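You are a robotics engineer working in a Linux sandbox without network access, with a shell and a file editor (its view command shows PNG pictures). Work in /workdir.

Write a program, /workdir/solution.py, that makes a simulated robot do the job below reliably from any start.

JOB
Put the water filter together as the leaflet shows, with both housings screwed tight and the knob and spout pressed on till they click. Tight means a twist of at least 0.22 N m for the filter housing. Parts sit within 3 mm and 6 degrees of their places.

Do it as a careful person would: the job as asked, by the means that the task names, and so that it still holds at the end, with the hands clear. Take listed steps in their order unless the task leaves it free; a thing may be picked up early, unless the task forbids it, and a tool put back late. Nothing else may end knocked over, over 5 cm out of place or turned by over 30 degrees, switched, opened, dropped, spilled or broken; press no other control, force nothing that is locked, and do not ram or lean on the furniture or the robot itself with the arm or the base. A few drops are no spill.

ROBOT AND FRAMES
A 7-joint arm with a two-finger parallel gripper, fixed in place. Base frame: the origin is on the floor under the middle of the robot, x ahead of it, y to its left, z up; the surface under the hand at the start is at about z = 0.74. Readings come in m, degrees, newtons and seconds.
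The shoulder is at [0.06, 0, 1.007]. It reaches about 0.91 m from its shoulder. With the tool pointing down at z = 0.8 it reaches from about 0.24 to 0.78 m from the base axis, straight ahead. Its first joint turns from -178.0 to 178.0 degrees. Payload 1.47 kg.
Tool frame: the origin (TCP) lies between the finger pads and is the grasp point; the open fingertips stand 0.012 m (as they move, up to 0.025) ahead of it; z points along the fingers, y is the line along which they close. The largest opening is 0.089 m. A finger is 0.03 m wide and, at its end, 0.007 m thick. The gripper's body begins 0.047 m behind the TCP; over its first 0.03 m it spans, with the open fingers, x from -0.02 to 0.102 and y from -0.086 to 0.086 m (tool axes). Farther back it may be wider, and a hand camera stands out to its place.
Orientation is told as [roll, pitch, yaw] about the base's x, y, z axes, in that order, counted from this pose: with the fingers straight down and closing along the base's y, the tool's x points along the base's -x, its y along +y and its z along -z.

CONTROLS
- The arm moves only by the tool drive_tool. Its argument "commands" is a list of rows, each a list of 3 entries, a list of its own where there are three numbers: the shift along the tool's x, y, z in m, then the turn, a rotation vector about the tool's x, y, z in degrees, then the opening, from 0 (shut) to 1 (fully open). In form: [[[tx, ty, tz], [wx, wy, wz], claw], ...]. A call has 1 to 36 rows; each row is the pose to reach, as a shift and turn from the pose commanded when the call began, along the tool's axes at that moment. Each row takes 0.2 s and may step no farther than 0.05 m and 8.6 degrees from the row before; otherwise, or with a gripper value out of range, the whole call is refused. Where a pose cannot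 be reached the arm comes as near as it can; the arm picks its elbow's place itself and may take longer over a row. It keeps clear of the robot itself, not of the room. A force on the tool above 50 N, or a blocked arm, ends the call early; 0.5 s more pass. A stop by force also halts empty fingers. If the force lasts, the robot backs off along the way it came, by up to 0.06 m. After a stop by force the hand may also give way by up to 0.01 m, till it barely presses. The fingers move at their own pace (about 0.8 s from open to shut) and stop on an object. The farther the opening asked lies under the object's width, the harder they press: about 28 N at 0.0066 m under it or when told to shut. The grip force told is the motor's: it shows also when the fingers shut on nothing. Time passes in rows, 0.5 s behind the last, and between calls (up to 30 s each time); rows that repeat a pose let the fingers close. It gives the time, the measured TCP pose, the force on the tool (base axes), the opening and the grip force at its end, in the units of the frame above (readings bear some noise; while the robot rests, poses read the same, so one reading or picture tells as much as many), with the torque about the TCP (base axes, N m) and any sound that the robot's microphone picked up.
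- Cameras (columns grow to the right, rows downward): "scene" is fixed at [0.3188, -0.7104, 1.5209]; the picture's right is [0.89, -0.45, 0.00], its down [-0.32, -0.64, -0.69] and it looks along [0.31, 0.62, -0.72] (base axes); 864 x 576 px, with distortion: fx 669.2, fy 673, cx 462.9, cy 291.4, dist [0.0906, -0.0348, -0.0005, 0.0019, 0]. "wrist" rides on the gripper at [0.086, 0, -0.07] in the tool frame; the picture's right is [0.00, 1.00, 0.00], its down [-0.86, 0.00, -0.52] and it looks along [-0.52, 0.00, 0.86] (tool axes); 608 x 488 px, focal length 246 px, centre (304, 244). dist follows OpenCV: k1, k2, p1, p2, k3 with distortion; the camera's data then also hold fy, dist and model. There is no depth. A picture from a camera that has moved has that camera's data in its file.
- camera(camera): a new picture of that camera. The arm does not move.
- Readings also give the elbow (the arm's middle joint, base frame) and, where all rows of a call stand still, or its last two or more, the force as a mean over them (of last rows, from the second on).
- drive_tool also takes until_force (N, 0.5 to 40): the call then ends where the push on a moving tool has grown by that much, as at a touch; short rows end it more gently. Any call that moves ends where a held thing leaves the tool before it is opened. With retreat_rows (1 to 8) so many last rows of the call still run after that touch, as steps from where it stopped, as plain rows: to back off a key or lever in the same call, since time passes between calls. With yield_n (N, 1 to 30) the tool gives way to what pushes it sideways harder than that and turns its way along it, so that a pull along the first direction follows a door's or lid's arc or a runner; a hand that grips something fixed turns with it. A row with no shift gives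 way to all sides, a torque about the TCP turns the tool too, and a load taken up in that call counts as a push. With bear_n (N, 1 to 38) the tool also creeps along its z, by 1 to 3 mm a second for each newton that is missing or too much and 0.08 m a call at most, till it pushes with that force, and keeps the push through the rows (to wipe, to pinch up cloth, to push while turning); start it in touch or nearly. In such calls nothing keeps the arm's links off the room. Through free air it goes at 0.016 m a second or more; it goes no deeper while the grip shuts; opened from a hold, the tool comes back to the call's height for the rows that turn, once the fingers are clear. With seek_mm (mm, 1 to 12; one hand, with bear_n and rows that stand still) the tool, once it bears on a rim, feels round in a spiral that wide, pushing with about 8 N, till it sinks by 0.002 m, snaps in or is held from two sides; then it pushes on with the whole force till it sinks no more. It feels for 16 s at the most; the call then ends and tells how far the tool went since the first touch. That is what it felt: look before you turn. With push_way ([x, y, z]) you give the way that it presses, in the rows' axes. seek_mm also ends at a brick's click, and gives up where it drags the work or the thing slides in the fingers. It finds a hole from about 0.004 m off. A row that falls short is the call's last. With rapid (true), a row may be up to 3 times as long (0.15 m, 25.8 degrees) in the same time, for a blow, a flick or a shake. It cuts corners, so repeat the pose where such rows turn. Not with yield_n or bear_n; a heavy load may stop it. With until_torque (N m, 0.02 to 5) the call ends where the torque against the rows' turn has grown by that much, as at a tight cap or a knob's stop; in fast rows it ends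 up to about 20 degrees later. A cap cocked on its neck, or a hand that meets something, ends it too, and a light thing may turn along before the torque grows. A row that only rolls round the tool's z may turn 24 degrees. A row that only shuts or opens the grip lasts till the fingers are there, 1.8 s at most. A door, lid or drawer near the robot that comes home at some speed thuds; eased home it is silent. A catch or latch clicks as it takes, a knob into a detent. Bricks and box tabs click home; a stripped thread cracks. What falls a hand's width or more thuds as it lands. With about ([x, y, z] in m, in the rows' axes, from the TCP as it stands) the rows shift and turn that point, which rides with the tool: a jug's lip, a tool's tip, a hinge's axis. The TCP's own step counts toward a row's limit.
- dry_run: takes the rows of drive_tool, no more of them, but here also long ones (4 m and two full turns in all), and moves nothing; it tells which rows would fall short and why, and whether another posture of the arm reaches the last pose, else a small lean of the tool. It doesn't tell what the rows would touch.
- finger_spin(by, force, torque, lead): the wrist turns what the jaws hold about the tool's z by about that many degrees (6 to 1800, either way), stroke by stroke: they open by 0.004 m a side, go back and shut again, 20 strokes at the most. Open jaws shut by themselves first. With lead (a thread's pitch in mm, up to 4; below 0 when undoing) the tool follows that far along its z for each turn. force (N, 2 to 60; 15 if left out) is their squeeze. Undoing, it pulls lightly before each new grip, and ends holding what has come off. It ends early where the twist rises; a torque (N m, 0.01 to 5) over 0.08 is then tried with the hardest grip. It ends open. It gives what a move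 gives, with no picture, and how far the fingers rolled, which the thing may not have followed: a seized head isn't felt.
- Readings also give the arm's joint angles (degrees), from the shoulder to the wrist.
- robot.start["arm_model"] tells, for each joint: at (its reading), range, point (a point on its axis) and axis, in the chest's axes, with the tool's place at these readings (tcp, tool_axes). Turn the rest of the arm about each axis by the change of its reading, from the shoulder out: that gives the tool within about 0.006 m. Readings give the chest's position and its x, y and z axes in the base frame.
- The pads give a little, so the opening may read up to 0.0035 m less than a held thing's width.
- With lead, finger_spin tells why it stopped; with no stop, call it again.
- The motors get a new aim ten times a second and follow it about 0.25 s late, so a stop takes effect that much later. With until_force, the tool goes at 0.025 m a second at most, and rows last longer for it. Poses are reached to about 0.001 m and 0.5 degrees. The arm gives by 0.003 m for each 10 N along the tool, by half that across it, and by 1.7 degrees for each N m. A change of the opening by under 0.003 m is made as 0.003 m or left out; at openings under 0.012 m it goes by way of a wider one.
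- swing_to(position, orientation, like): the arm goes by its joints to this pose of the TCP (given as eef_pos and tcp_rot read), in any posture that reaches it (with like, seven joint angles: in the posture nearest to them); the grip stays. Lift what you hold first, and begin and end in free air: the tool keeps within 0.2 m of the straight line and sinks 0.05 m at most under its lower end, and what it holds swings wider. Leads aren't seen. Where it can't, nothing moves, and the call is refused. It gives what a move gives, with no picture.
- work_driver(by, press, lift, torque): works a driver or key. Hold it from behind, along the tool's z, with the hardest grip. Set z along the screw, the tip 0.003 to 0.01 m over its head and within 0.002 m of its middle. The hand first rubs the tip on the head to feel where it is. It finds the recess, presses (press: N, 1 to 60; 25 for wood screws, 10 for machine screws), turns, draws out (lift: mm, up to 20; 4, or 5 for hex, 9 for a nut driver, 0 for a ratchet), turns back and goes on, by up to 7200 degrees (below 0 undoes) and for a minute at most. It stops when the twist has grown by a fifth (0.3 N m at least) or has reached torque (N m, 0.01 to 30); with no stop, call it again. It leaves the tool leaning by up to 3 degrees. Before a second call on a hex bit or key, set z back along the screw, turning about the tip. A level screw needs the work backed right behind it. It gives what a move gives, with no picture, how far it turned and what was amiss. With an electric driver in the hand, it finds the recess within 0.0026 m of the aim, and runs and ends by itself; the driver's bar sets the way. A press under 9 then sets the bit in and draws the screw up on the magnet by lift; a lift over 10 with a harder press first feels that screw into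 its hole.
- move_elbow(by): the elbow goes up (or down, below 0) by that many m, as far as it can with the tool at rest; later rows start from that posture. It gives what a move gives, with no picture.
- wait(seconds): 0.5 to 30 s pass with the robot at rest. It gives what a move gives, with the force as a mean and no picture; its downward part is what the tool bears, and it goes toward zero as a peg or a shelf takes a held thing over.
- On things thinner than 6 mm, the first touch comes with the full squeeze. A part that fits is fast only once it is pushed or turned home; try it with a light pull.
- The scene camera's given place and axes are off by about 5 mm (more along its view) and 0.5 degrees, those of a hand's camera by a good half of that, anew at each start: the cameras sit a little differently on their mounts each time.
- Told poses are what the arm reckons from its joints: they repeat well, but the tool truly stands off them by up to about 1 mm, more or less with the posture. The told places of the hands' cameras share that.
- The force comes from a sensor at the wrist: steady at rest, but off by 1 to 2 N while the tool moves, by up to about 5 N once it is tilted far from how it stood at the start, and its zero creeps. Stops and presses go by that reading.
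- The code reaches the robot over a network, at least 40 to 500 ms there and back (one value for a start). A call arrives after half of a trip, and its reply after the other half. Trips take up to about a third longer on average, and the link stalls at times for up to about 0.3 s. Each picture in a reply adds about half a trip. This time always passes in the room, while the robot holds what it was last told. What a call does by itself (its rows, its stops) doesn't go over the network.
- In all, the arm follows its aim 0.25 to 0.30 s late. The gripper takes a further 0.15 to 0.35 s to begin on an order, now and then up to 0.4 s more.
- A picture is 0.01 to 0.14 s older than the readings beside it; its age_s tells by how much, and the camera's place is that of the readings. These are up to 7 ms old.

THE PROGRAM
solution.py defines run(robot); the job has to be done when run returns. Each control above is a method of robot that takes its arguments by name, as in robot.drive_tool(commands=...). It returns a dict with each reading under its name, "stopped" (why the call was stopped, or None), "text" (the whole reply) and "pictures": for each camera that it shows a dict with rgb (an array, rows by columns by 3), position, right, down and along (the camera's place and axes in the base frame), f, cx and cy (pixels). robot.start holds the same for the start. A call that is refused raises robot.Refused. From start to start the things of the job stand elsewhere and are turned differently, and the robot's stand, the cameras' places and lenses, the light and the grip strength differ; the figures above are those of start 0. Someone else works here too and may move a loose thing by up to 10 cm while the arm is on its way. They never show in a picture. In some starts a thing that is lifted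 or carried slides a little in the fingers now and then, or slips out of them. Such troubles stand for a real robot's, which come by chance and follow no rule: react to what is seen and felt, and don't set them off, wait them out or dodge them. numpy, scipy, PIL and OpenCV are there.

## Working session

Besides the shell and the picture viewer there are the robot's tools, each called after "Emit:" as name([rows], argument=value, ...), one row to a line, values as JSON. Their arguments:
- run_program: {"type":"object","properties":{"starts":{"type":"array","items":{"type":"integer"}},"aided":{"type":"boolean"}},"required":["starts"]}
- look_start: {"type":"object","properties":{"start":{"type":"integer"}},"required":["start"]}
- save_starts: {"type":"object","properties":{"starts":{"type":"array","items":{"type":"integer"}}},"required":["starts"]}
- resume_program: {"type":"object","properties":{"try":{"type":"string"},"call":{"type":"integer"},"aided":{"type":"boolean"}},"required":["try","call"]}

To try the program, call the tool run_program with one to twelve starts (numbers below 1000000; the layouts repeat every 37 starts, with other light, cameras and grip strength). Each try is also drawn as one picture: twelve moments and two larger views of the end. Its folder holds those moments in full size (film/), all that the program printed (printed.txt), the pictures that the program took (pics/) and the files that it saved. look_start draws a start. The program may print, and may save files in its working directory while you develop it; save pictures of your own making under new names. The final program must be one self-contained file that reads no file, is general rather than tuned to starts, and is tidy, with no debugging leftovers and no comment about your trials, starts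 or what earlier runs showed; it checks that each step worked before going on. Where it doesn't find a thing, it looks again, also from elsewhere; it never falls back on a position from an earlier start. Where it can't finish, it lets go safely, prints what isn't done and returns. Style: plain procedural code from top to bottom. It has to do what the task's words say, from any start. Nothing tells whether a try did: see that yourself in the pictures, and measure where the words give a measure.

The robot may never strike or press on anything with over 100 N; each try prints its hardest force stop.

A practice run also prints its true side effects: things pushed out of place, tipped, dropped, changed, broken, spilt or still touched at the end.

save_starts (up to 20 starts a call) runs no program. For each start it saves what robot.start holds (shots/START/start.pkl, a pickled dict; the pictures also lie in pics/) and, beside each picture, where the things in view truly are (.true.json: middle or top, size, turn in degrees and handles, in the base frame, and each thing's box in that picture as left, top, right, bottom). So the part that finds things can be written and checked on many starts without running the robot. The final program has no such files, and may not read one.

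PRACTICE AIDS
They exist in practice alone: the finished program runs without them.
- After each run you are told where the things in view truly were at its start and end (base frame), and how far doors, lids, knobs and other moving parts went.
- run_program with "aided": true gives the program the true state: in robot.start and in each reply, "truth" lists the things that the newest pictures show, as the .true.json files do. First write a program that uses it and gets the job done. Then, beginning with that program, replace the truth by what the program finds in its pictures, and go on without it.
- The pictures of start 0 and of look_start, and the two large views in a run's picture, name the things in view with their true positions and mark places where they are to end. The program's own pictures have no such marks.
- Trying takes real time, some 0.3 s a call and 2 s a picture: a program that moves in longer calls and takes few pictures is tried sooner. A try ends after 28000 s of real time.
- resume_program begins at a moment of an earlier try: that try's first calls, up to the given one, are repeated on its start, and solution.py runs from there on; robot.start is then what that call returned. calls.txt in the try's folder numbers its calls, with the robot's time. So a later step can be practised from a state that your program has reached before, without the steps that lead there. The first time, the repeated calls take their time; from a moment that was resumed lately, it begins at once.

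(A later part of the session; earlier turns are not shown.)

```bash
cd /workdir && wc -l dev/src/*.py && cat dev/src/a_*.py dev/src/b_*.py
```

```text
  165 dev/src/a_geometry.py
  179 dev/src/b_things.py
  224 dev/src/c_vision.py
  133 dev/src/d_fit.py
  259 dev/src/e_motion.py
  115 dev/src/f_survey.py
  166 dev/src/g_plan.py
  157 dev/src/h_handle.py
  215 dev/src/i_job.py
 1613 total
"""Assembles the water filter: rings, cartridges, housings, knob and spout, in the leaflet's order.

Every thing is found with the wrist camera, every move is checked against a model of the table,
and every step is confirmed by a picture, a force or a sound before the next one begins.
Lengths are in metres and poses are 4 x 4 matrices in the base frame, unless said otherwise.
"""
import warnings

import cv2
import numpy as np
from scipy.ndimage import map_coordinates
from scipy.spatial.transform import Rotation

warnings.filterwarnings("ignore", message="Gimbal lock")
inv, norm = np.linalg.inv, np.linalg.norm
X, Y, Z = 0, 1, 2
MM = 0.001
UP = np.array([0.0, 0.0, 1.0])
RANDOM = np.random.default_rng(0)


# ---------------------------------------------------------------- poses

def rotation(axis, angle):
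    """Rotation matrices about a coordinate axis; the angles are in radians."""
    angle = np.asarray(angle, float)
    i, j = (axis + 1) % 3, (axis + 2) % 3
    matrix = np.zeros(angle.shape + (3, 3))
    matrix[..., axis, axis] = 1
    matrix[..., i, i] = matrix[..., j, j] = np.cos(angle)
    matrix[..., j, i] = np.sin(angle)
    matrix[..., i, j] = -matrix[..., j, i]
    return matrix


def frame(axes=np.eye(3), place=(0, 0, 0)):
    axes, place = np.asarray(axes, float), np.asarray(place, float)
    pose = np.zeros(np.broadcast_shapes(axes.shape[:-2], place.shape[:-1]) + (4, 4))
    pose[..., :3, :3], pose[..., :3, 3], pose[..., 3, 3] = axes, place, 1
    return pose


def shift(x=0.0, y=0.0, z=0.0):
    return frame(place=np.stack(np.broadcast_arrays(x, y, z), -1))


def turn(axis, degrees):
    return frame(rotation(axis, np.radians(degrees)))


def nudge(step, pivot):
    """The motion that shifts by step[:3] and turns by the rotation vector step[3:] about pivot."""
    step = np.asarray(step, float)
    axes = Rotation.from_rotvec(step[..., 3:]).as_matrix()
    return frame(axes, pivot + step[..., :3] - axes @ pivot)


def difference(pose, other, pivot):
    """The step for which nudge(step, pivot) takes other to pose."""
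    motion = pose @ inv(other)
    return np.r_[carry(motion, pivot) - pivot, Rotation.from_matrix(motion[:3, :3]).as_rotvec()]


def carry(pose, points):
    """Points, given in the frame of a pose or of each of many poses, in the outer frame."""
    moved = np.asarray(points, float) @ np.swapaxes(pose[..., :3, :3], -1, -2)
    return moved + (pose[..., :3, 3] if np.ndim(points) == 1 else pose[..., None, :3, 3])


def gap_between(pose, other, point=np.zeros(3)):
    """How far apart two poses are, as the shift of a point of theirs in mm and the turn in degrees."""
    step = difference(pose, other, carry(other, point))
    return norm(step[:3]) / MM, np.degrees(norm(step[3:]))


def unit(vector):
    return vector / (norm(vector, axis=-1, keepdims=True) + 1e-12)


def angle_between(a, b):
    return np.degrees(np.arccos(np.clip(np.sum(unit(a) * unit(b), -1), -1, 1)))


def heading(vector):
    return np.degrees(np.arctan2(vector[..., 1], vector[..., 0]))


def wrap(degrees):
    return (degrees + 180) % 360 - 180


def along(direction, place=(0, 0, 0)):
    """A pose whose z lies along direction and whose x is level."""
    z = unit(np.asarray(direction, float))
    x = unit(np.cross(UP, z)) if abs(z[2]) < 0.9999 else np.array([1.0, 0, 0])
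    return frame(np.c_[x, np.cross(z, x), z], place)


# ---------------------------------------------------------------- the arm

SHOULDER = np.array([0.06, 0.0, 1.007])
UPPER_ARM = np.array([0.0525, 0.0, 0.293])
FOREARM = np.array([-0.0775, 0.0, 0.3425])
WRIST_TO_TOOL = np.array([-0.076, 0.0, 0.2468])
JOINT_RANGE = np.radians([[-110, 110], [-45, 110], [-92, 92], [3, 160], [-169, 169], [-89, 172], [-169, 169]])
STRETCH = 0.647
JOINT_STIFFNESS = np.array([1500, 1500, 1000, 1000, 1000, 800, 800.0])
TOOL_DOWN = np.diag([-1.0, 1.0, -1.0])


def arm_chain(joints):
    """The elbow, the wrist and the tool pose for joint angles in radians."""
    q = np.moveaxis(joints, -1, 0)
    axes = rotation(Z, q[0]) @ rotation(Y, q[1]) @ rotation(Z, q[2])
    elbow = SHOULDER + axes @ UPPER_ARM
    axes = axes @ rotation(Y, q[3])
    wrist = elbow + axes @ FOREARM
    axes = axes @ rotation(Z, q[4]) @ rotation(Y, q[5])
    return elbow, wrist, frame(axes @ rotation(Z, q[6] + np.pi), wrist + axes @ WRIST_TO_TOOL)


def spare_reach(tool):
    """How much farther the arm could stretch with the tool at these poses."""
    out = tool[..., :3, 3] - WRIST_TO_TOOL[2] * tool[..., :3, 2] - SHOULDER
    lengthwise = np.sum(out * tool[..., :3, 2], -1)
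    across = np.sqrt(np.maximum(np.sum(out * out, -1) - lengthwise ** 2, 0))
    return STRETCH - np.hypot(lengthwise, across + WRIST_TO_TOOL[0])


def postures(tool):
    """All joint angles that reach a tool pose, for every second degree of the last joint."""
    q7 = np.radians(np.arange(-168, 169, 2.0))
    hand = tool[:3, :3] @ rotation(Z, -q7 - np.pi)
    wrist = tool[:3, 3] - hand @ WRIST_TO_TOOL - SHOULDER
    reach, a, b = norm(wrist, axis=-1), norm(UPPER_ARM), norm(FOREARM)
    q4 = np.arccos(np.clip((reach ** 2 - a * a - b * b) / (2 * a * b), -1, 1))
    q4 += np.arctan2(UPPER_ARM[0], UPPER_ARM[2]) - np.arctan2(FOREARM[0], FOREARM[2])
    in_forearm = rotation(Y, -q4) @ UPPER_ARM + FOREARM
    in_hand = np.einsum("nji,nj->ni", hand, wrist)
    sine = -in_hand[:, 1] / in_forearm[:, 0]
    possible = (reach < STRETCH) & (np.abs(sine) < 1)
    first = np.arcsin(np.clip(sine, -1, 1))
    found = []
    for q5 in (first, np.pi - first):
        q6 = np.arctan2(in_forearm[:, 0] * np.cos(q5), in_forearm[:, 2]) - np.arctan2(in_hand[:, 0], in_hand[:, 2])
        upper = hand @ rotation(Y, -q6) @ rotation(Z, -q5) @ rotation(Y, -q4)
        q1, q3 = np.arctan2(upper[:, 1, 2], upper[:, 0, 2]), np.arctan2(upper[:, 2, 1], -upper[:, 2, 0])
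        q2 = np.arccos(np.clip(upper[:, 2, 2], -1, 1))
        for shoulder in ((q1, q2, q3), (q1 + np.pi, -q2, q3 + np.pi)):
            q = (np.stack(shoulder + (q4, q5, q6, q7), -1) + np.pi) % (2 * np.pi) - np.pi
            found.append(q[possible & ((q > JOINT_RANGE[:, 0]) & (q < JOINT_RANGE[:, 1])).all(1)])
    return np.concatenate(found)


def compliance(joints):
    """How far the tool gives way (shift, turn) under a force and a torque at the TCP."""
    tool = arm_chain(joints)[2]
    moved = arm_chain(joints + 1e-6 * np.eye(7))[2]
    jacobian = np.array([difference(pose, tool, tool[:3, 3]) for pose in moved]).T / 1e-6
    give = jacobian @ np.diag(1 / JOINT_STIFFNESS) @ jacobian.T
    give[:3, :3] += tool[:3, :3] @ np.diag([0.15 * MM, 0.15 * MM, 0.3 * MM]) @ tool[:3, :3].T
    give[3:, 3:] += 0.02 * np.eye(3)
    return give


# ---------------------------------------------------------------- shapes (given in mm)

def box(middle, size, colour, tip=np.eye(4)):
    return dict(pose=shift(*np.multiply(middle, MM)) @ tip, half=np.multiply(size, MM / 2), bore=None, colour=colour)


def rod(start, end, radius, colour, bore=0.0):
    start, end = np.multiply(start, MM), np.multiply(end, MM)
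    half = np.array([radius * MM, radius * MM, norm(end - start) / 2])
    return dict(pose=along(end - start, (start + end) / 2), half=half, bore=bore * MM, colour=colour)


def post(x, y, low, high, radius, colour, bore=0.0):
    return rod((x, y, low), (x, y, high), radius, colour, bore)


OUTER_BOSS, INNER_BOSS, SPOUT_HOLE, STEM = (0, 92), (0, 4), (18, -66), (-18, -110)
BASE_TOP = 28
HOOK = [(0, 0, 50), (0, 0, 127), (3.2, 0, 139), (12, 0, 147.7), (24, 0, 150.9),
        (37.5, 0, 150.9), (44.5, 0, 149), (49.6, 0, 144), (51.5, 0, 137), (51.5, 0, 120)]
SHAPES = {
    "base": [box((0, 0, 13.65), (99.3, 279.1, 27.3), "white"),
             post(*OUTER_BOSS, 28, 40.5, 22, "white"), post(*OUTER_BOSS, 40.5, 62, 7, "white"),
             post(*INNER_BOSS, 28, 40.5, 22, "white"), post(*INNER_BOSS, 40.5, 62, 7, "white"),
             post(*SPOUT_HOLE, 27.3, 27.6, 6.6, "hole"), post(*STEM, 28, 42, 3, "metal"),
             box((0, 0, 2), (24, 320, 4), None)],
    "leaflet": [box((75, 0, 129), (297, 420, 3), "paper", turn(Y, -60)), box((95, 0, 2), (185, 420, 4), None)],
    "rack": [box((0, 0, 1.5), (59, 170, 3), "wood"),
             box((13, 0, 7.5), (7.5, 130, 9), "wood"), box((-13, 0, 7.5), (7.5, 130, 9), "wood")],
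    "block": [box((0, 0, 12), (40, 40, 24), "wood")],
    "ring": [post(0, 0, 0, 4, 28, "red", bore=22.35)],
    "white cartridge": [post(0, 0, 0, 95, 19, "white", bore=7.5)],
    "black cartridge": [post(0, 0, 0, 95, 19, "black", bore=7.5)],
    "housing": [post(0, 0, 0, 14, 28, "deep blue", bore=22.5), post(0, 0, 14, 110, 27, "blue", bore=22.5),
                post(0, 0, 110, 114, 28, "deep blue"), post(0, 0, 114, 134, 16.2, "deep blue")],
    "knob": [post(0, 0, 0, 20, 14.9, "teal")],
    "spout": [post(0, 0, 0, 15.5, 5.8, "black"), post(0, 0, 15.5, 50, 13.3, "metal")]
             + [rod(a, b, 4.2, "metal") for a, b in zip(HOOK, HOOK[1:])],
}
CAMERA_MOUNT = frame(np.c_[[0, 1, 0], [-0.8557, 0, -0.5174], [-0.5174, 0, 0.8557]], (0.086, 0, -0.07))
FULL_OPENING = 0.0889
BACK_OF_HAND = [box((0, 0, -113), (72, 100, 74), None), box((-45, 0, -95), (26, 34, 36), None),
                box((93, 0, -80), (32, 28, 32), None), rod((37, 0, -118), (88, 0, -85), 8, None),
                post(0, 0, -200, -150, 42, None), box((0, 0, -170), (36, 130, 36), None)]


def fingertip(opening):
    """How far the fingertips stand ahead of the TCP."""
    return 0.012 + 0.055 * (np.sqrt(1 - ((opening / 2 - 0.009) / 0.055) ** 2) - 0.7644)


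def hand_shape(opening):
    inner, tip = opening / MM / 2, fingertip(opening) / MM
    swung = np.arcsin((FULL_OPENING / MM / 2 - 9) / 55) - np.arcsin((inner - 9) / 55)
    knuckle = np.array([0, 35, -91]) + rotation(X, swung) @ [0, 42, 23]
    solids = [box((0, 0, -62), (50, 96, 30), None)]
    for side in (1, -1):
        solids += [box((0, side * (inner + 3.5), tip - 20), (30, 7, 40), None),
                   box((0, side * (inner + 9.5), tip - 24), (16, 6.5, 34), None),
                   box((0, side * (inner + 11), tip - 47), (27, 19, 15), None),
                   rod((0, side * (inner + 16), tip - 50), knuckle * [1, side, 1], 10, None),
                   rod((0, side * 35, -91), knuckle * [1, side, 1], 10, None),
                   rod((0, side * (inner + 9), tip - 50), (0, side * 20, -62), 11, None)]
    return solids


def place(solids, pose):
    return [dict(solid, pose=pose @ solid["pose"]) for solid in solids]


def balls(solids, grain, spacing):
    """Spheres that line the solids from within, as rows of x, y, z and radius."""
    rows = []
    for solid in solids:
        half, bore = solid["half"], solid["bore"]
        radius = min(half.min(), grain, (half[0] - bore) / 2 if bore else 1)
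        pitch = max(2 * radius, spacing)
        steps = [np.linspace(radius - h, h - radius, int(np.ceil(2 * (h - radius) / pitch - 1e-6)) + 1) for h in half]
        if bore is None:
            points = np.stack(np.meshgrid(*steps), -1).reshape(-1, 3)
        else:
            count = max(int(np.ceil(2 * np.pi * (half[0] - radius) / pitch)), 1)
            circle = rotation(Z, np.arange(count) * 2 * np.pi / count) @ [half[0] - radius, 0, 0]
            points = (circle[:, None] + steps[2][:, None] * UP).reshape(-1, 3)
        rows.append(np.c_[carry(solid["pose"], points), np.full(len(points), radius)])
    return np.vstack(rows)


def hand_balls(opening):
    corners = [(x, side * (opening / 2 + y), fingertip(opening), 0)
               for x in (-0.015, 0.015) for y in (0, 0.007) for side in (1, -1)]
    return np.vstack([balls(hand_shape(opening) + BACK_OF_HAND, 0.018, 0.011), corners])


def distance(solids, points, limit=0.06):
    """The signed distance from each point to the nearest solid, at most limit."""
    flat = np.asarray(points, np.float32).reshape(-1, 3)
    nearest = np.full(len(flat), limit, np.float32)
    x, y, z = np.ascontiguousarray(flat.T)
    for solid in solids:
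        axes, middle, half = solid["pose"][:3, :3], solid["pose"][:3, 3], solid["half"]
        low, high = middle - np.abs(axes) @ half - limit, middle + np.abs(axes) @ half + limit
        near = np.flatnonzero((z < high[2]) & (x > low[0]) & (x < high[0]) & (y > low[1]) & (y < high[1]))
        if len(near):
            a, b, c = np.abs(axes.T @ (flat[near] - middle).T)
            if solid["bore"] is None:
                gaps = np.array([a - half[0], b - half[1], c - half[2]])
            else:
                radial = np.hypot(a, b)
                gaps = np.array([np.maximum(radial - half[0], (solid["bore"] or -1) - radial), c - half[2]])
            signed = norm(np.maximum(gaps, 0), axis=0) + np.minimum(gaps.max(0), 0)
            nearest[near] = np.minimum(nearest[near], signed)
    return nearest.reshape(np.shape(points)[:-1])


# ---------------------------------------------------------------- what is known of the table

KIND = {"leaflet": "leaflet", "base": "base", "rack": "rack", "block": "block",
        "first housing": "housing", "second housing": "housing", "knob": "knob",
        "first ring": "ring", "second ring": "ring", "black cartridge": "black cartridge",
        "white cartridge": "white cartridge", "spout": "spout"}
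BALLS = {kind: balls([s for s in solids if s["colour"]], 0.015, 0.009) for kind, solids in SHAPES.items()}
MIDDLE = {kind: (b[:, :3].min(0) + b[:, :3].max(0)) / 2 for kind, b in BALLS.items()}
THINGS = {}
STATE = dict(table=0.74, top=None, camera=CAMERA_MOUNT, green=np.array([120.0, 135, 105]), lens=None,
             reading=None, aim=None, claw=1.0, goal=np.eye(4), barred=[],
             held=None, grip=None, fast=False, doubted=np.zeros(3), lost=set(), fitted=set())


def seat_pose(spot, height):
    """A pose on the base, in mm from its top; a spout's hook points to the base's front there."""
    return THINGS["base"] @ shift(*np.multiply(spot + (BASE_TOP + height,), MM)) @ turn(Z, 180)


def middle_of(name):
    return carry(THINGS[name], MIDDLE[KIND[name]])


def points_of(name):
    return carry(THINGS[name], BALLS[KIND[name]][:, :3])


def solids_of(name):
    return place(SHAPES[KIND[name]], THINGS[name])


def obstacles(*but):
    return [solid for name in THINGS if name not in but for solid in solids_of(name)]


def clearance(spheres, poses, solids, limit=0.03):
    """The least gap between the spheres, carried to each pose, and the solids or the table."""
    points = carry(poses, spheres[:, :3])
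    gaps = np.minimum(distance(solids, points, limit + spheres[:, 3].max()), points[..., 2] - STATE["table"])
    return np.minimum((gaps - spheres[:, 3]).min(-1), limit)


def on_table(points):
    """How far inside the table's edge the points lie."""
    edges = unit(np.roll(STATE["top"], -1, 0) - STATE["top"])
    offsets = points[..., None, :2] - STATE["top"]
    return (edges[:, 0] * offsets[..., 1] - edges[:, 1] * offsets[..., 0]).min(-1)


def rest_poses(kind):
    """The ways a thing can rest on a level top, with its middle over the origin."""
    tips = [np.eye(4)]
    if kind in ("white cartridge", "black cartridge", "housing", "knob"):
        tips.append(turn(X, 90))
    if kind == "spout":
        tips = [turn(X, 93.6), turn(X, 93.6) @ turn(Z, 180)]
    poses = []
    for tip in tips:
        points = carry(tip, BALLS[kind][:, :3])
        x, y, _ = carry(tip, MIDDLE[kind])
        poses.append(shift(-x, -y, -(points[:, 2] - BALLS[kind][:, 3]).min()) @ tip)
    return poses
```

```bash
cd /workdir && cat dev/src/c_*.py dev/src/d_*.py
```

```text
# ---------------------------------------------------------------- pictures

def ramp(value, low, high):
    return np.clip((value - low) / (high - low), 0, 1)


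def colour_maps(rgb):
    """How well each pixel fits each colour, judged against the green of the table."""
    soft = cv2.GaussianBlur(rgb, (0, 0), 0.7)
    pixels = soft[:len(soft) * 4 // 5:3, ::3].reshape(-1, 3) + 1
    greenness = np.log(pixels[:, 1] ** 2 / (pixels[:, 0] * pixels[:, 2]))
    table = pixels[(greenness > 0.22) & (greenness < 0.6) & (pixels[:, 1] > 35) & (pixels[:, 1] > pixels[:, 2])]
    if len(table) > 0.1 * len(pixels):
        STATE["green"] = np.median(table, 0)
    logs = np.log(0.9 * soft / STATE["green"].astype(np.float32) + 0.1)
    red, blue, light = logs[..., 0] - logs[..., 1], logs[..., 2] - logs[..., 1], logs.mean(2)
    maps = {"blue": ramp(blue - red, 0.12, 0.24) * ramp(blue + 0.5 * red, 0.02, 0.1),
            "teal": ramp(-red - 0.7 * blue, 0.12, 0.28),
            "red": ramp(red, 0.42, 0.55),
            "black": ramp(-light, 0.45, 0.7) * ramp(-np.hypot(red, blue), -0.45, -0.3)}
    maps["deep blue"] = maps["blue"] * ramp(blue, 0.3, 0.48)
    maps["wood"] = ramp(red - blue, 0.25, 0.38) * (1 - 0.5 * maps["red"])
    plain = ramp(-np.abs(red - blue), -0.22, -0.12)
    grey = ramp(red + blue, 0.1, 0.2) * plain
    maps["white"] = grey * ramp(light, -0.5, -0.25)
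    maps["hole"] = ramp(-light, -0.1, 0.2)
    sparkle = ramp(np.abs(light - cv2.medianBlur(light, 5)), 0.06, 0.2)
    maps["metal"] = np.maximum.reduce([grey, maps["black"], plain * sparkle])
    maps["dull"] = 1 - maps["metal"]
    maps["green"] = ramp(-np.hypot(red, blue), -0.13, -0.07) * (1 - maps["black"])
    maps["paper"] = np.maximum(maps["white"], 0.5 - 0.5 * maps["green"])
    return maps


def make_view(picture, tool, opening, scale=1.0):
    rgb = cv2.resize(picture["rgb"], None, fx=scale, fy=scale, interpolation=cv2.INTER_AREA).astype(np.float32)
    centre = (np.array([picture["cx"], picture["cy"]]) + 0.5) * scale - 0.5
    maps = colour_maps(rgb)
    STATE["lens"] = dict(size=rgb.shape[:2], focal=picture["f"] * scale, centre=centre)
    return dict(STATE["lens"], maps=maps, tool=tool, opening=opening, hand=place(hand_shape(opening), tool),
                image=cv2.GaussianBlur(rgb, (0, 0), 0.5) / STATE["green"].astype(np.float32))


def project(view, points):
    """The pixels of points; those behind the camera fall far outside the picture."""
    local = carry(inv(view["tool"] @ STATE["camera"]), points)
    return local[..., :2] / np.maximum(local[..., 2:], 0.002) * view["focal"] + view["centre"]


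def sample(image, pixels):
    """The nearest pixel's value, and zero outside the picture."""
    column, row = np.moveaxis(np.rint(np.clip(pixels, -1, 9999)).astype(np.int32), -1, 0)
    inside = (column >= 0) & (row >= 0) & (column < image.shape[1]) & (row < image.shape[0])
    values = image[row * inside, column * inside]
    values[~inside] = 0
    return values


def outline(view, solids, grow):
    """A mask of the pixels that the solids cover, grown by some pixels."""
    mask = np.zeros(view["size"], np.uint8)
    camera = view["tool"] @ STATE["camera"]
    for solid in solids:
        if solid["bore"] is None:
            rim = np.array([[1, 1, 0], [1, -1, 0], [-1, -1, 0], [-1, 1, 0]])
        else:
            rim = rotation(Z, np.arange(16) * np.pi / 8) @ [1, 0, 0]
        ends = [carry(solid["pose"], (rim + side * UP) * solid["half"]) for side in (1, -1)]
        points = np.vstack([ends[0] + (ends[1] - ends[0]) * share for share in np.linspace(0, 1, 5)]
                           + [end + (np.roll(end, 1, 0) - end) * share for end in ends for share in (0.25, 0.5, 0.75)])
        points = points[(points - camera[:3, 3]) @ camera[:3, 2] > 0.008]
        if len(points) > 2:
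            cv2.fillConvexPoly(mask, cv2.convexHull(np.rint(project(view, points)).astype(np.int32)), 1)
    return cv2.dilate(mask, np.ones((2 * grow + 1,) * 2, np.uint8)).astype(bool)


def hidden(solids, eye, points):
    """Whether a solid stands between the eye and each point."""
    rays = eye - points
    steps = np.r_[np.arange(0.002, 0.03, 0.003), np.arange(0.03, 0.2, 0.006)]
    lengths = np.minimum(steps, norm(rays, axis=-1)[..., None] - 0.035)
    probes = points[..., None, :] + lengths[..., None] * unit(rays)[..., None, :]
    return distance(solids, probes, 0.001).min(-1) < -0.0003


def share_shown(name, tools, opening):
    """How much of a thing the camera sees from each tool pose."""
    points = points_of(name)
    points = points[np.linspace(0, len(points) - 1, min(len(points), 14)).astype(int)]
    view = dict(STATE["lens"], tool=np.eye(4))
    free = sample(~outline(view, hand_shape(opening), 8), project(view, carry(inv(tools), points)))
    eyes = (tools @ STATE["camera"])[:, None, :3, 3]
    return (free & ~hidden(obstacles(name), eyes, points[None].repeat(len(tools), 0))).mean(1)


def find_table(views):
    """The outline of the green top, counter-clockwise."""
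    grid = np.stack(np.meshgrid(np.arange(-0.4, 1.3, 0.01), np.arange(-1.3, 1.3, 0.01), [STATE["table"]]), -1)[:, :, 0]
    green = np.max([sample(view["maps"]["green"] * ~outline(view, view["hand"], 25), project(view, grid))
                    for view in views], 0)
    green = cv2.morphologyEx((green > 0.6).astype(np.uint8), cv2.MORPH_OPEN, np.ones((5, 5), np.uint8))
    _, labels, stats, _ = cv2.connectedComponentsWithStats(green)
    points = grid[labels == 1 + np.argmax(stats[1:, cv2.CC_STAT_AREA])][:, :2]
    return cv2.convexHull(points.astype(np.float32))[:, 0].astype(float)


# ---------------------------------------------------------------- finding a thing by its colours

def marks_of(kind):
    """Points of a thing that have to show a colour, as (colour, points, weight); the main colour comes first."""
    spacing = dict(base=0.03, leaflet=0.07, rack=0.025, housing=0.022, spout=0.014, ring=0.005).get(kind, 0.016)
    solids = SHAPES[kind][:1] if kind in ("base", "leaflet", "rack") else SHAPES[kind]
    groups = {}
    for solid in solids:
        groups.setdefault(solid["colour"], []).append(balls([solid], 0.002, spacing)[:, :3])
    marks = [(colour, np.vstack(parts), 0.15 if (kind, colour) == ("spout", "black") else 1.0)
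             for colour, parts in groups.items()]
    if kind == "base":
        marks.append(("hole", np.array([SPOUT_HOLE + (BASE_TOP,)]) * MM, 0.15))
    if kind == "leaflet":
        beside = [carry(SHAPES[kind][0]["pose"], (x, y, 0)) for x in (-0.14, -0.1, -0.06) for y in (-0.222, 0.222)]
        marks.append(("green", np.array([(-0.012, y, 0) for y in np.linspace(-0.2, 0.2, 8)] + beside), 0.6))
    if kind == "spout":
        marks.append(("dull", np.array([(x, 0, z) for x in (-0.012, 0.013) for z in (0.07, 0.09, 0.11, 0.13)]), 0.6))
    return sorted(marks, key=lambda mark: -len(mark[1]))


MARKS = {kind: marks_of(kind) for kind in SHAPES}
SIZE = {kind: norm(BALLS[kind][:, :3] - MIDDLE[kind], axis=1).max() + 0.01 for kind in SHAPES}
LEVEL = ("base", "leaflet", "rack", "block")


def evidence(name, view, grow=0):
    """Per colour, a vote from -1 to 1 at each pixel, and how much each pixel can tell."""
    kind = KIND[name]
    colours = [colour for colour, _, _ in MARKS[kind]]
    alike = {"paper", colours[0]} | ({"white", "black"} if kind == "spout" else set())
    others = [other for other in THINGS if other != name and other not in STATE["lost"]]
    blind = [solid for other in others if MARKS[KIND[other]][0][0] in alike for solid in solids_of(other)]
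    seen = ~outline(view, view["hand"], 8) & ~outline(view, blind, 2)
    rows, columns = np.mgrid[:view["size"][0]:4, :view["size"][1]:4]
    camera = view["tool"] @ STATE["camera"]
    rays = np.dstack([(np.dstack([columns, rows]) - view["centre"]) / view["focal"], rows * 0 + 1]) @ camera[:3, :3].T
    ground = camera[:3, 3] + rays * (STATE["table"] - camera[2, 3]) / np.minimum(rays[..., 2:], -1e-6)
    if kind in ("leaflet", "base", "rack", "block", "spout", "white cartridge", "black cartridge"):
        seen &= cv2.resize((on_table(ground) > 0.01).astype(np.uint8), view["size"][::-1]) > 0
    against = np.where(outline(view, obstacles(name), 1), 0.3, 1).astype(np.float32) * seen
    votes = {}
    for colour in colours:
        fits = cv2.dilate(view["maps"][colour] * seen, np.ones((2 * grow + 1,) * 2, np.uint8)) * seen
        votes[colour] = np.dstack([fits - (1 - fits) * against, fits + (1 - fits) * against])
    return votes


def agreement(name, views, votes, poses):
    """How well the pictures agree with each pose of a thing, from -1 to 1, and how much of it they show."""
    marks = MARKS[KIND[name]]
    sums = sum(sample(vote[colour], project(view, carry(poses, points))).mean(-2) * weight
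               for colour, points, weight in marks for view, vote in zip(views, votes))
    sums /= sum(weight for _, _, weight in marks)
    return sums[..., 0] / (sums[..., 1] + 0.3), sums[..., 1]


def support(name, points):
    """The height of the level top under each point."""
    height = np.full(points.shape[:-1], STATE["table"])
    for other, half, top in (("rack", (0.02, 0.085), 0.012), ("base", (0.05, 0.14), BASE_TOP * MM)):
        if other in THINGS and KIND[name] not in LEVEL:
            height[(np.abs(carry(inv(THINGS[other]), points)[..., :2]) < half).all(-1)] += top
    return height


def guesses(name, views, votes, rest, around, radius):
    """Poses of a resting thing, spread over the places where its main colour shows."""
    kind = KIND[name]
    steps = np.arange(-radius, radius, max(0.004, SIZE[kind] / 18))
    grid = np.stack(np.meshgrid(around[0] + steps, around[1] + steps, [0.0]), -1).reshape(-1, 3)
    grid = grid[on_table(grid) > 0]
    anchor = dict(spout=(0, 0, 0.033), ring=(0.025, 0, 0.002), leaflet=(0.015, 0, 0.026)).get(kind, MIDDLE[kind])
    anchor = carry(rest, anchor)
    spots = grid + (support(name, grid) + anchor[2])[:, None] * UP
    fits = sum(sample(vote[MARKS[kind][0][0]], project(view, spots))[:, 0] for view, vote in zip(views, votes))
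    yaws = turn(Z, np.arange(0, 360, 6.0 if SIZE[kind] > 0.07 else 15.0))
    poses = (frame(place=grid[fits > 0.2])[:, None] @ yaws @ shift(*-anchor[:2]) @ rest).reshape(-1, 4, 4)
    poses = poses[RANDOM.permutation(len(poses))[:30000]]
    poses[:, 2, 3] += support(name, carry(poses, MIDDLE[kind]))
    return poses


def climb(name, views, votes, pose):
    """The pose nearby that agrees best with the pictures; a part may also lean or lie higher."""
    kind = KIND[name]
    size, pivot = SIZE[kind], carry(pose, MIDDLE[kind])
    lean = 0.0 if kind in LEVEL else 0.6
    spread = np.array([1, 1, lean, lean / size, lean / size, 1 / size]) * max(0.005, size / 15)
    best = np.zeros(6)
    for _ in range(8):
        steps = spread * RANDOM.normal(size=(120, 6))
        steps[::2, 2:5] *= 0.2
        steps += best
        score = agreement(name, views, votes, nudge(steps, pivot) @ pose)[0]
        score -= 0.1 * np.tanh((np.abs(steps[:, 2]) + norm(steps[:, 3:5], axis=1) * size) / 0.012)
        best = steps[np.argsort(-score)[:8]].mean(0)
        spread *= 0.75
    return nudge(best, pivot) @ pose, score.max()


def search(name, views, around=(0.45, 0.0), radius=1.1):
    """The poses of a thing that agree best with the pictures, as (pose, agreement), the best first."""
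    kind = KIND[name]
    rough, votes = [evidence(name, view, 1) for view in views], [evidence(name, view) for view in views]
    found = []
    for rest in rest_poses(kind):
        poses = guesses(name, views, rough, rest, around, radius)
        if len(poses):
            poses = poses[np.argsort(-agreement(name, views, rough, poses)[0])]
        ends = np.array([MIDDLE[kind], MIDDLE[kind] + (0, 0.1 * (kind == "base"), 0.05)])
        for _ in range(3):
            if len(poses):
                found.append(climb(name, views, votes, poses[0]))
                poses = poses[norm(carry(poses, ends) - carry(poses[0], ends), axis=-1).max(1) > 0.03]
    return sorted(found, key=lambda item: -item[1])


# ---------------------------------------------------------------- measuring a thing by its edges

def edges_of(solids, eye):
    """Points on the edges of the solids as seen from the eye, and the edges' directions there."""
    points, tangents = [], []
    for solid in solids:
        half, lines, circles = solid["half"], [], []
        if solid["colour"] is None:
            continue
        if solid["bore"] is None:
            corners = np.array([[1, 1, 1], [1, -1, 1], [-1, -1, 1], [-1, 1, 1]]) * half
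            lines = list(zip(corners, np.roll(corners, 1, 0)))
        else:
            x, y, _ = carry(inv(solid["pose"]), eye)
            if np.hypot(x, y) > 1.05 * half[0] and half[2] > 0.003:
                for side in (1, -1):
                    rim = rotation(Z, np.arctan2(y, x) + side * np.arccos(half[0] / np.hypot(x, y))) @ [half[0], 0, 0]
                    lines.append((rim - half[2] * UP, rim + half[2] * UP))
            if half[0] > 0.005 and solid["colour"] != "blue":
                circles = [(radius, z) for radius in (half[0], solid["bore"]) if radius for z in (half[2], -half[2])]
        for start, end in lines:
            count = int(np.clip(norm(end - start) / 0.004, 2, 30))
            points.append(carry(solid["pose"], start + (end - start) * (np.arange(count)[:, None] + 0.5) / count))
            tangents.append(np.tile(solid["pose"][:3, :3] @ unit(end - start), (count, 1)))
        for radius, z in circles:
            spokes = rotation(Z, np.linspace(0, 2 * np.pi, int(np.clip(radius / 0.0006, 12, 40)), endpoint=False))
            points.append(carry(solid["pose"], spokes @ [radius, 0, z]))
            tangents.append(spokes[:, :, 1] @ solid["pose"][:3, :3].T)
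    return np.vstack(points), np.vstack(tangents)


def nearest_edge(image, pixels, normals, window):
    """How far along its normal the likeliest edge lies from each pixel, and how strong it is."""
    steps = np.arange(-window - 2, window + 2.1, 0.5)
    aside = np.array([-1, 0, 1])[:, None, None, None] * (normals[:, None, ::-1] * [-1, 1])
    spots = pixels[:, None] + steps[:, None] * normals[:, None] + aside
    profile = np.stack([map_coordinates(image[..., channel], [spots[..., 1], spots[..., 0]], order=1, mode="nearest")
                        for channel in range(image.shape[2])], -1).mean(0)
    slope, steps = norm(profile[:, 2:] - profile[:, :-2], axis=-1), steps[1:-1]
    peaks = (slope >= np.roll(slope, 1, 1)) & (slope >= np.roll(slope, -1, 1)) & (np.abs(steps) <= window)
    best = np.argmax(peaks * np.tanh(slope / 0.2) * np.exp(-0.5 * (steps / window) ** 2), 1)[:, None]
    strength = np.take_along_axis(slope * peaks, best, 1)
    weight = np.maximum(slope - 0.6 * strength, 0) * (np.abs(steps - steps[best]) <= 1.5) + 1e-9
    return (weight * steps).sum(1) / weight.sum(1), strength[:, 0]


def edge_equations(name, view, pose, window):
    """Linear equations, one for each visible edge point, for a step of the thing and a step of the camera."""
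    kind = KIND[name]
    camera = view["tool"] @ STATE["camera"]
    solids = place(SHAPES[kind], pose)
    points, tangents = edges_of(solids, camera[:3, 3])
    pixels = project(view, points)
    keep = ((pixels > 6) & (pixels < np.array(view["size"][::-1]) - 6)).all(1)
    keep &= (carry(inv(camera), points)[:, 2] > 0.02) & (points[:, 2] > STATE["table"] - 0.02)
    keep[keep] = ~hidden(solids + view["hand"] + obstacles(name), camera[:3, 3], points[keep])
    points, tangents, pixels = points[keep], tangents[keep], pixels[keep]
    normals = unit(project(view, points + 1e-4 * tangents) - pixels)[:, ::-1] * [1, -1]
    image = view["image"]
    if window > 2.5 or kind == "spout":
        colour = view["maps"][MARKS[kind][0][0]]
        image = np.dstack([0.3 * image, colour])
    offset, strength = nearest_edge(image, pixels, normals, window)
    local = carry(inv(camera), points)
    slope = np.c_[normals, -(normals * local[:, :2]).sum(1) / local[:, 2]] * view["focal"] / local[:, 2:]
    outer = slope @ camera[:3, :3].T
    rows = np.c_[outer, np.cross(points - carry(pose, MIDDLE[kind]), outer), -slope, -np.cross(local, slope)]
    return rows, offset, ramp(strength, 0.03, 0.09)


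def fit(name, views, start, slack, axes=np.eye(3), calibrate=False, windows=(8, 5, 3, 2, 2, 2)):
    """Lays the thing's edges on those in the pictures; gives its pose and the share of edges that were met.

    slack is how far it may be off from start along and about the axes, in mm and degrees.
    """
    middle, pose = MIDDLE[KIND[name]], start
    slack = np.r_[np.multiply(slack[:3], MM), np.radians(slack[3:]), [0.004] * 3, [0.007] * 3]
    firmness = np.diag(1 / slack) @ np.kron(np.diag([1, 1, 0, 0]), axes.T) + np.diag(np.r_[[0] * 6, 1 / slack[6:]])
    free = 12 if calibrate else 6
    firmness = (firmness.T @ firmness)[:free, :free]
    for window in windows:
        rows, offset, trust = (np.concatenate(part) for part in
                               zip(*[edge_equations(name, view, pose, window) for view in views]))
        rows, step = rows[:, :free], np.zeros(free)
        so_far = np.r_[difference(pose, start, carry(start, middle)),
                       difference(inv(CAMERA_MOUNT) @ STATE["camera"], np.eye(4), np.zeros(3))][:free]
        for scale in (window, window / 2, window / 4, window / 4):
            weight = trust / (1 + ((offset - rows @ step) / scale) ** 2) / (window / 2) ** 2
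            step = np.linalg.solve(rows.T * weight @ rows + firmness, rows.T * weight @ offset - firmness @ so_far)
        pose = nudge(step[:6], carry(pose, middle)) @ pose
        if calibrate:
            STATE["camera"] = STATE["camera"] @ nudge(step[6:], np.zeros(3))
    return pose, np.sum(trust * (np.abs(offset - rows @ step) < 1.0)) / (len(trust) + 10)


def tidy(kind, pose):
    """The same pose with a round part's meaningless spin taken out, and either-way parts top up."""
    if kind in LEVEL or kind == "spout":
        return pose
    if kind in ("ring", "white cartridge", "black cartridge") and pose[2, 2] < -0.3:
        pose = pose @ nudge([0, 0, 0, np.pi, 0, 0], MIDDLE[kind])
    return along(pose[:3, 2], pose[:3, 3])


def laid_flat(name, pose):
    """The resting pose that a measured pose comes close to, or None if the thing leans on something."""
    kind = KIND[name]
    middle = carry(pose, MIDDLE[kind])
    for rest in rest_poses(kind):
        yaw = heading(pose[:3, 2]) - heading(rest[:3, 2]) if abs(rest[2, 2]) < 0.5 else heading(pose[:3, 0])
        flat = shift(middle[0], middle[1], support(name, middle[None])[0]) @ turn(Z, yaw) @ rest
        tilt = max(angle_between(flat[:3, axis], pose[:3, axis]) for axis in ((0, 2) if kind == "spout" else (2,)))
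        if abs(carry(flat, MIDDLE[kind])[2] - middle[2]) < 0.002 and np.radians(tilt) * SIZE[kind] < 0.003:
            return flat
    return None


def measure(name, views, guess):
    """The pose of a thing that stands or lies somewhere near guess, and the share of edges that were met."""
    kind = KIND[name]
    if kind in LEVEL:
        return fit(name, views, guess, (10, 10, 0.1, 0.01, 0.01, 10))
    socket = seat_pose(SPOUT_HOLE, -14.5)
    if kind == "spout" and norm(guess[:3, 3] - socket[:3, 3]) < 0.01 and guess[2, 2] > 0.98:
        upright = frame(rotation(Z, np.radians(heading(guess[:3, 0]))), socket[:3, 3])
        return fit(name, views, upright, (0.4, 0.4, 0.15, 1, 1, 10))
    pose, met = fit(name, views, guess, (6, 6, 4, 6, 6, 10))
    flat = laid_flat(name, pose)
    if flat is not None:
        pose, met = fit(name, views, flat, (3, 3, 0.05, 0.02, 0.02, 3), windows=(2, 2, 2))
    return tidy(kind, pose), met
```

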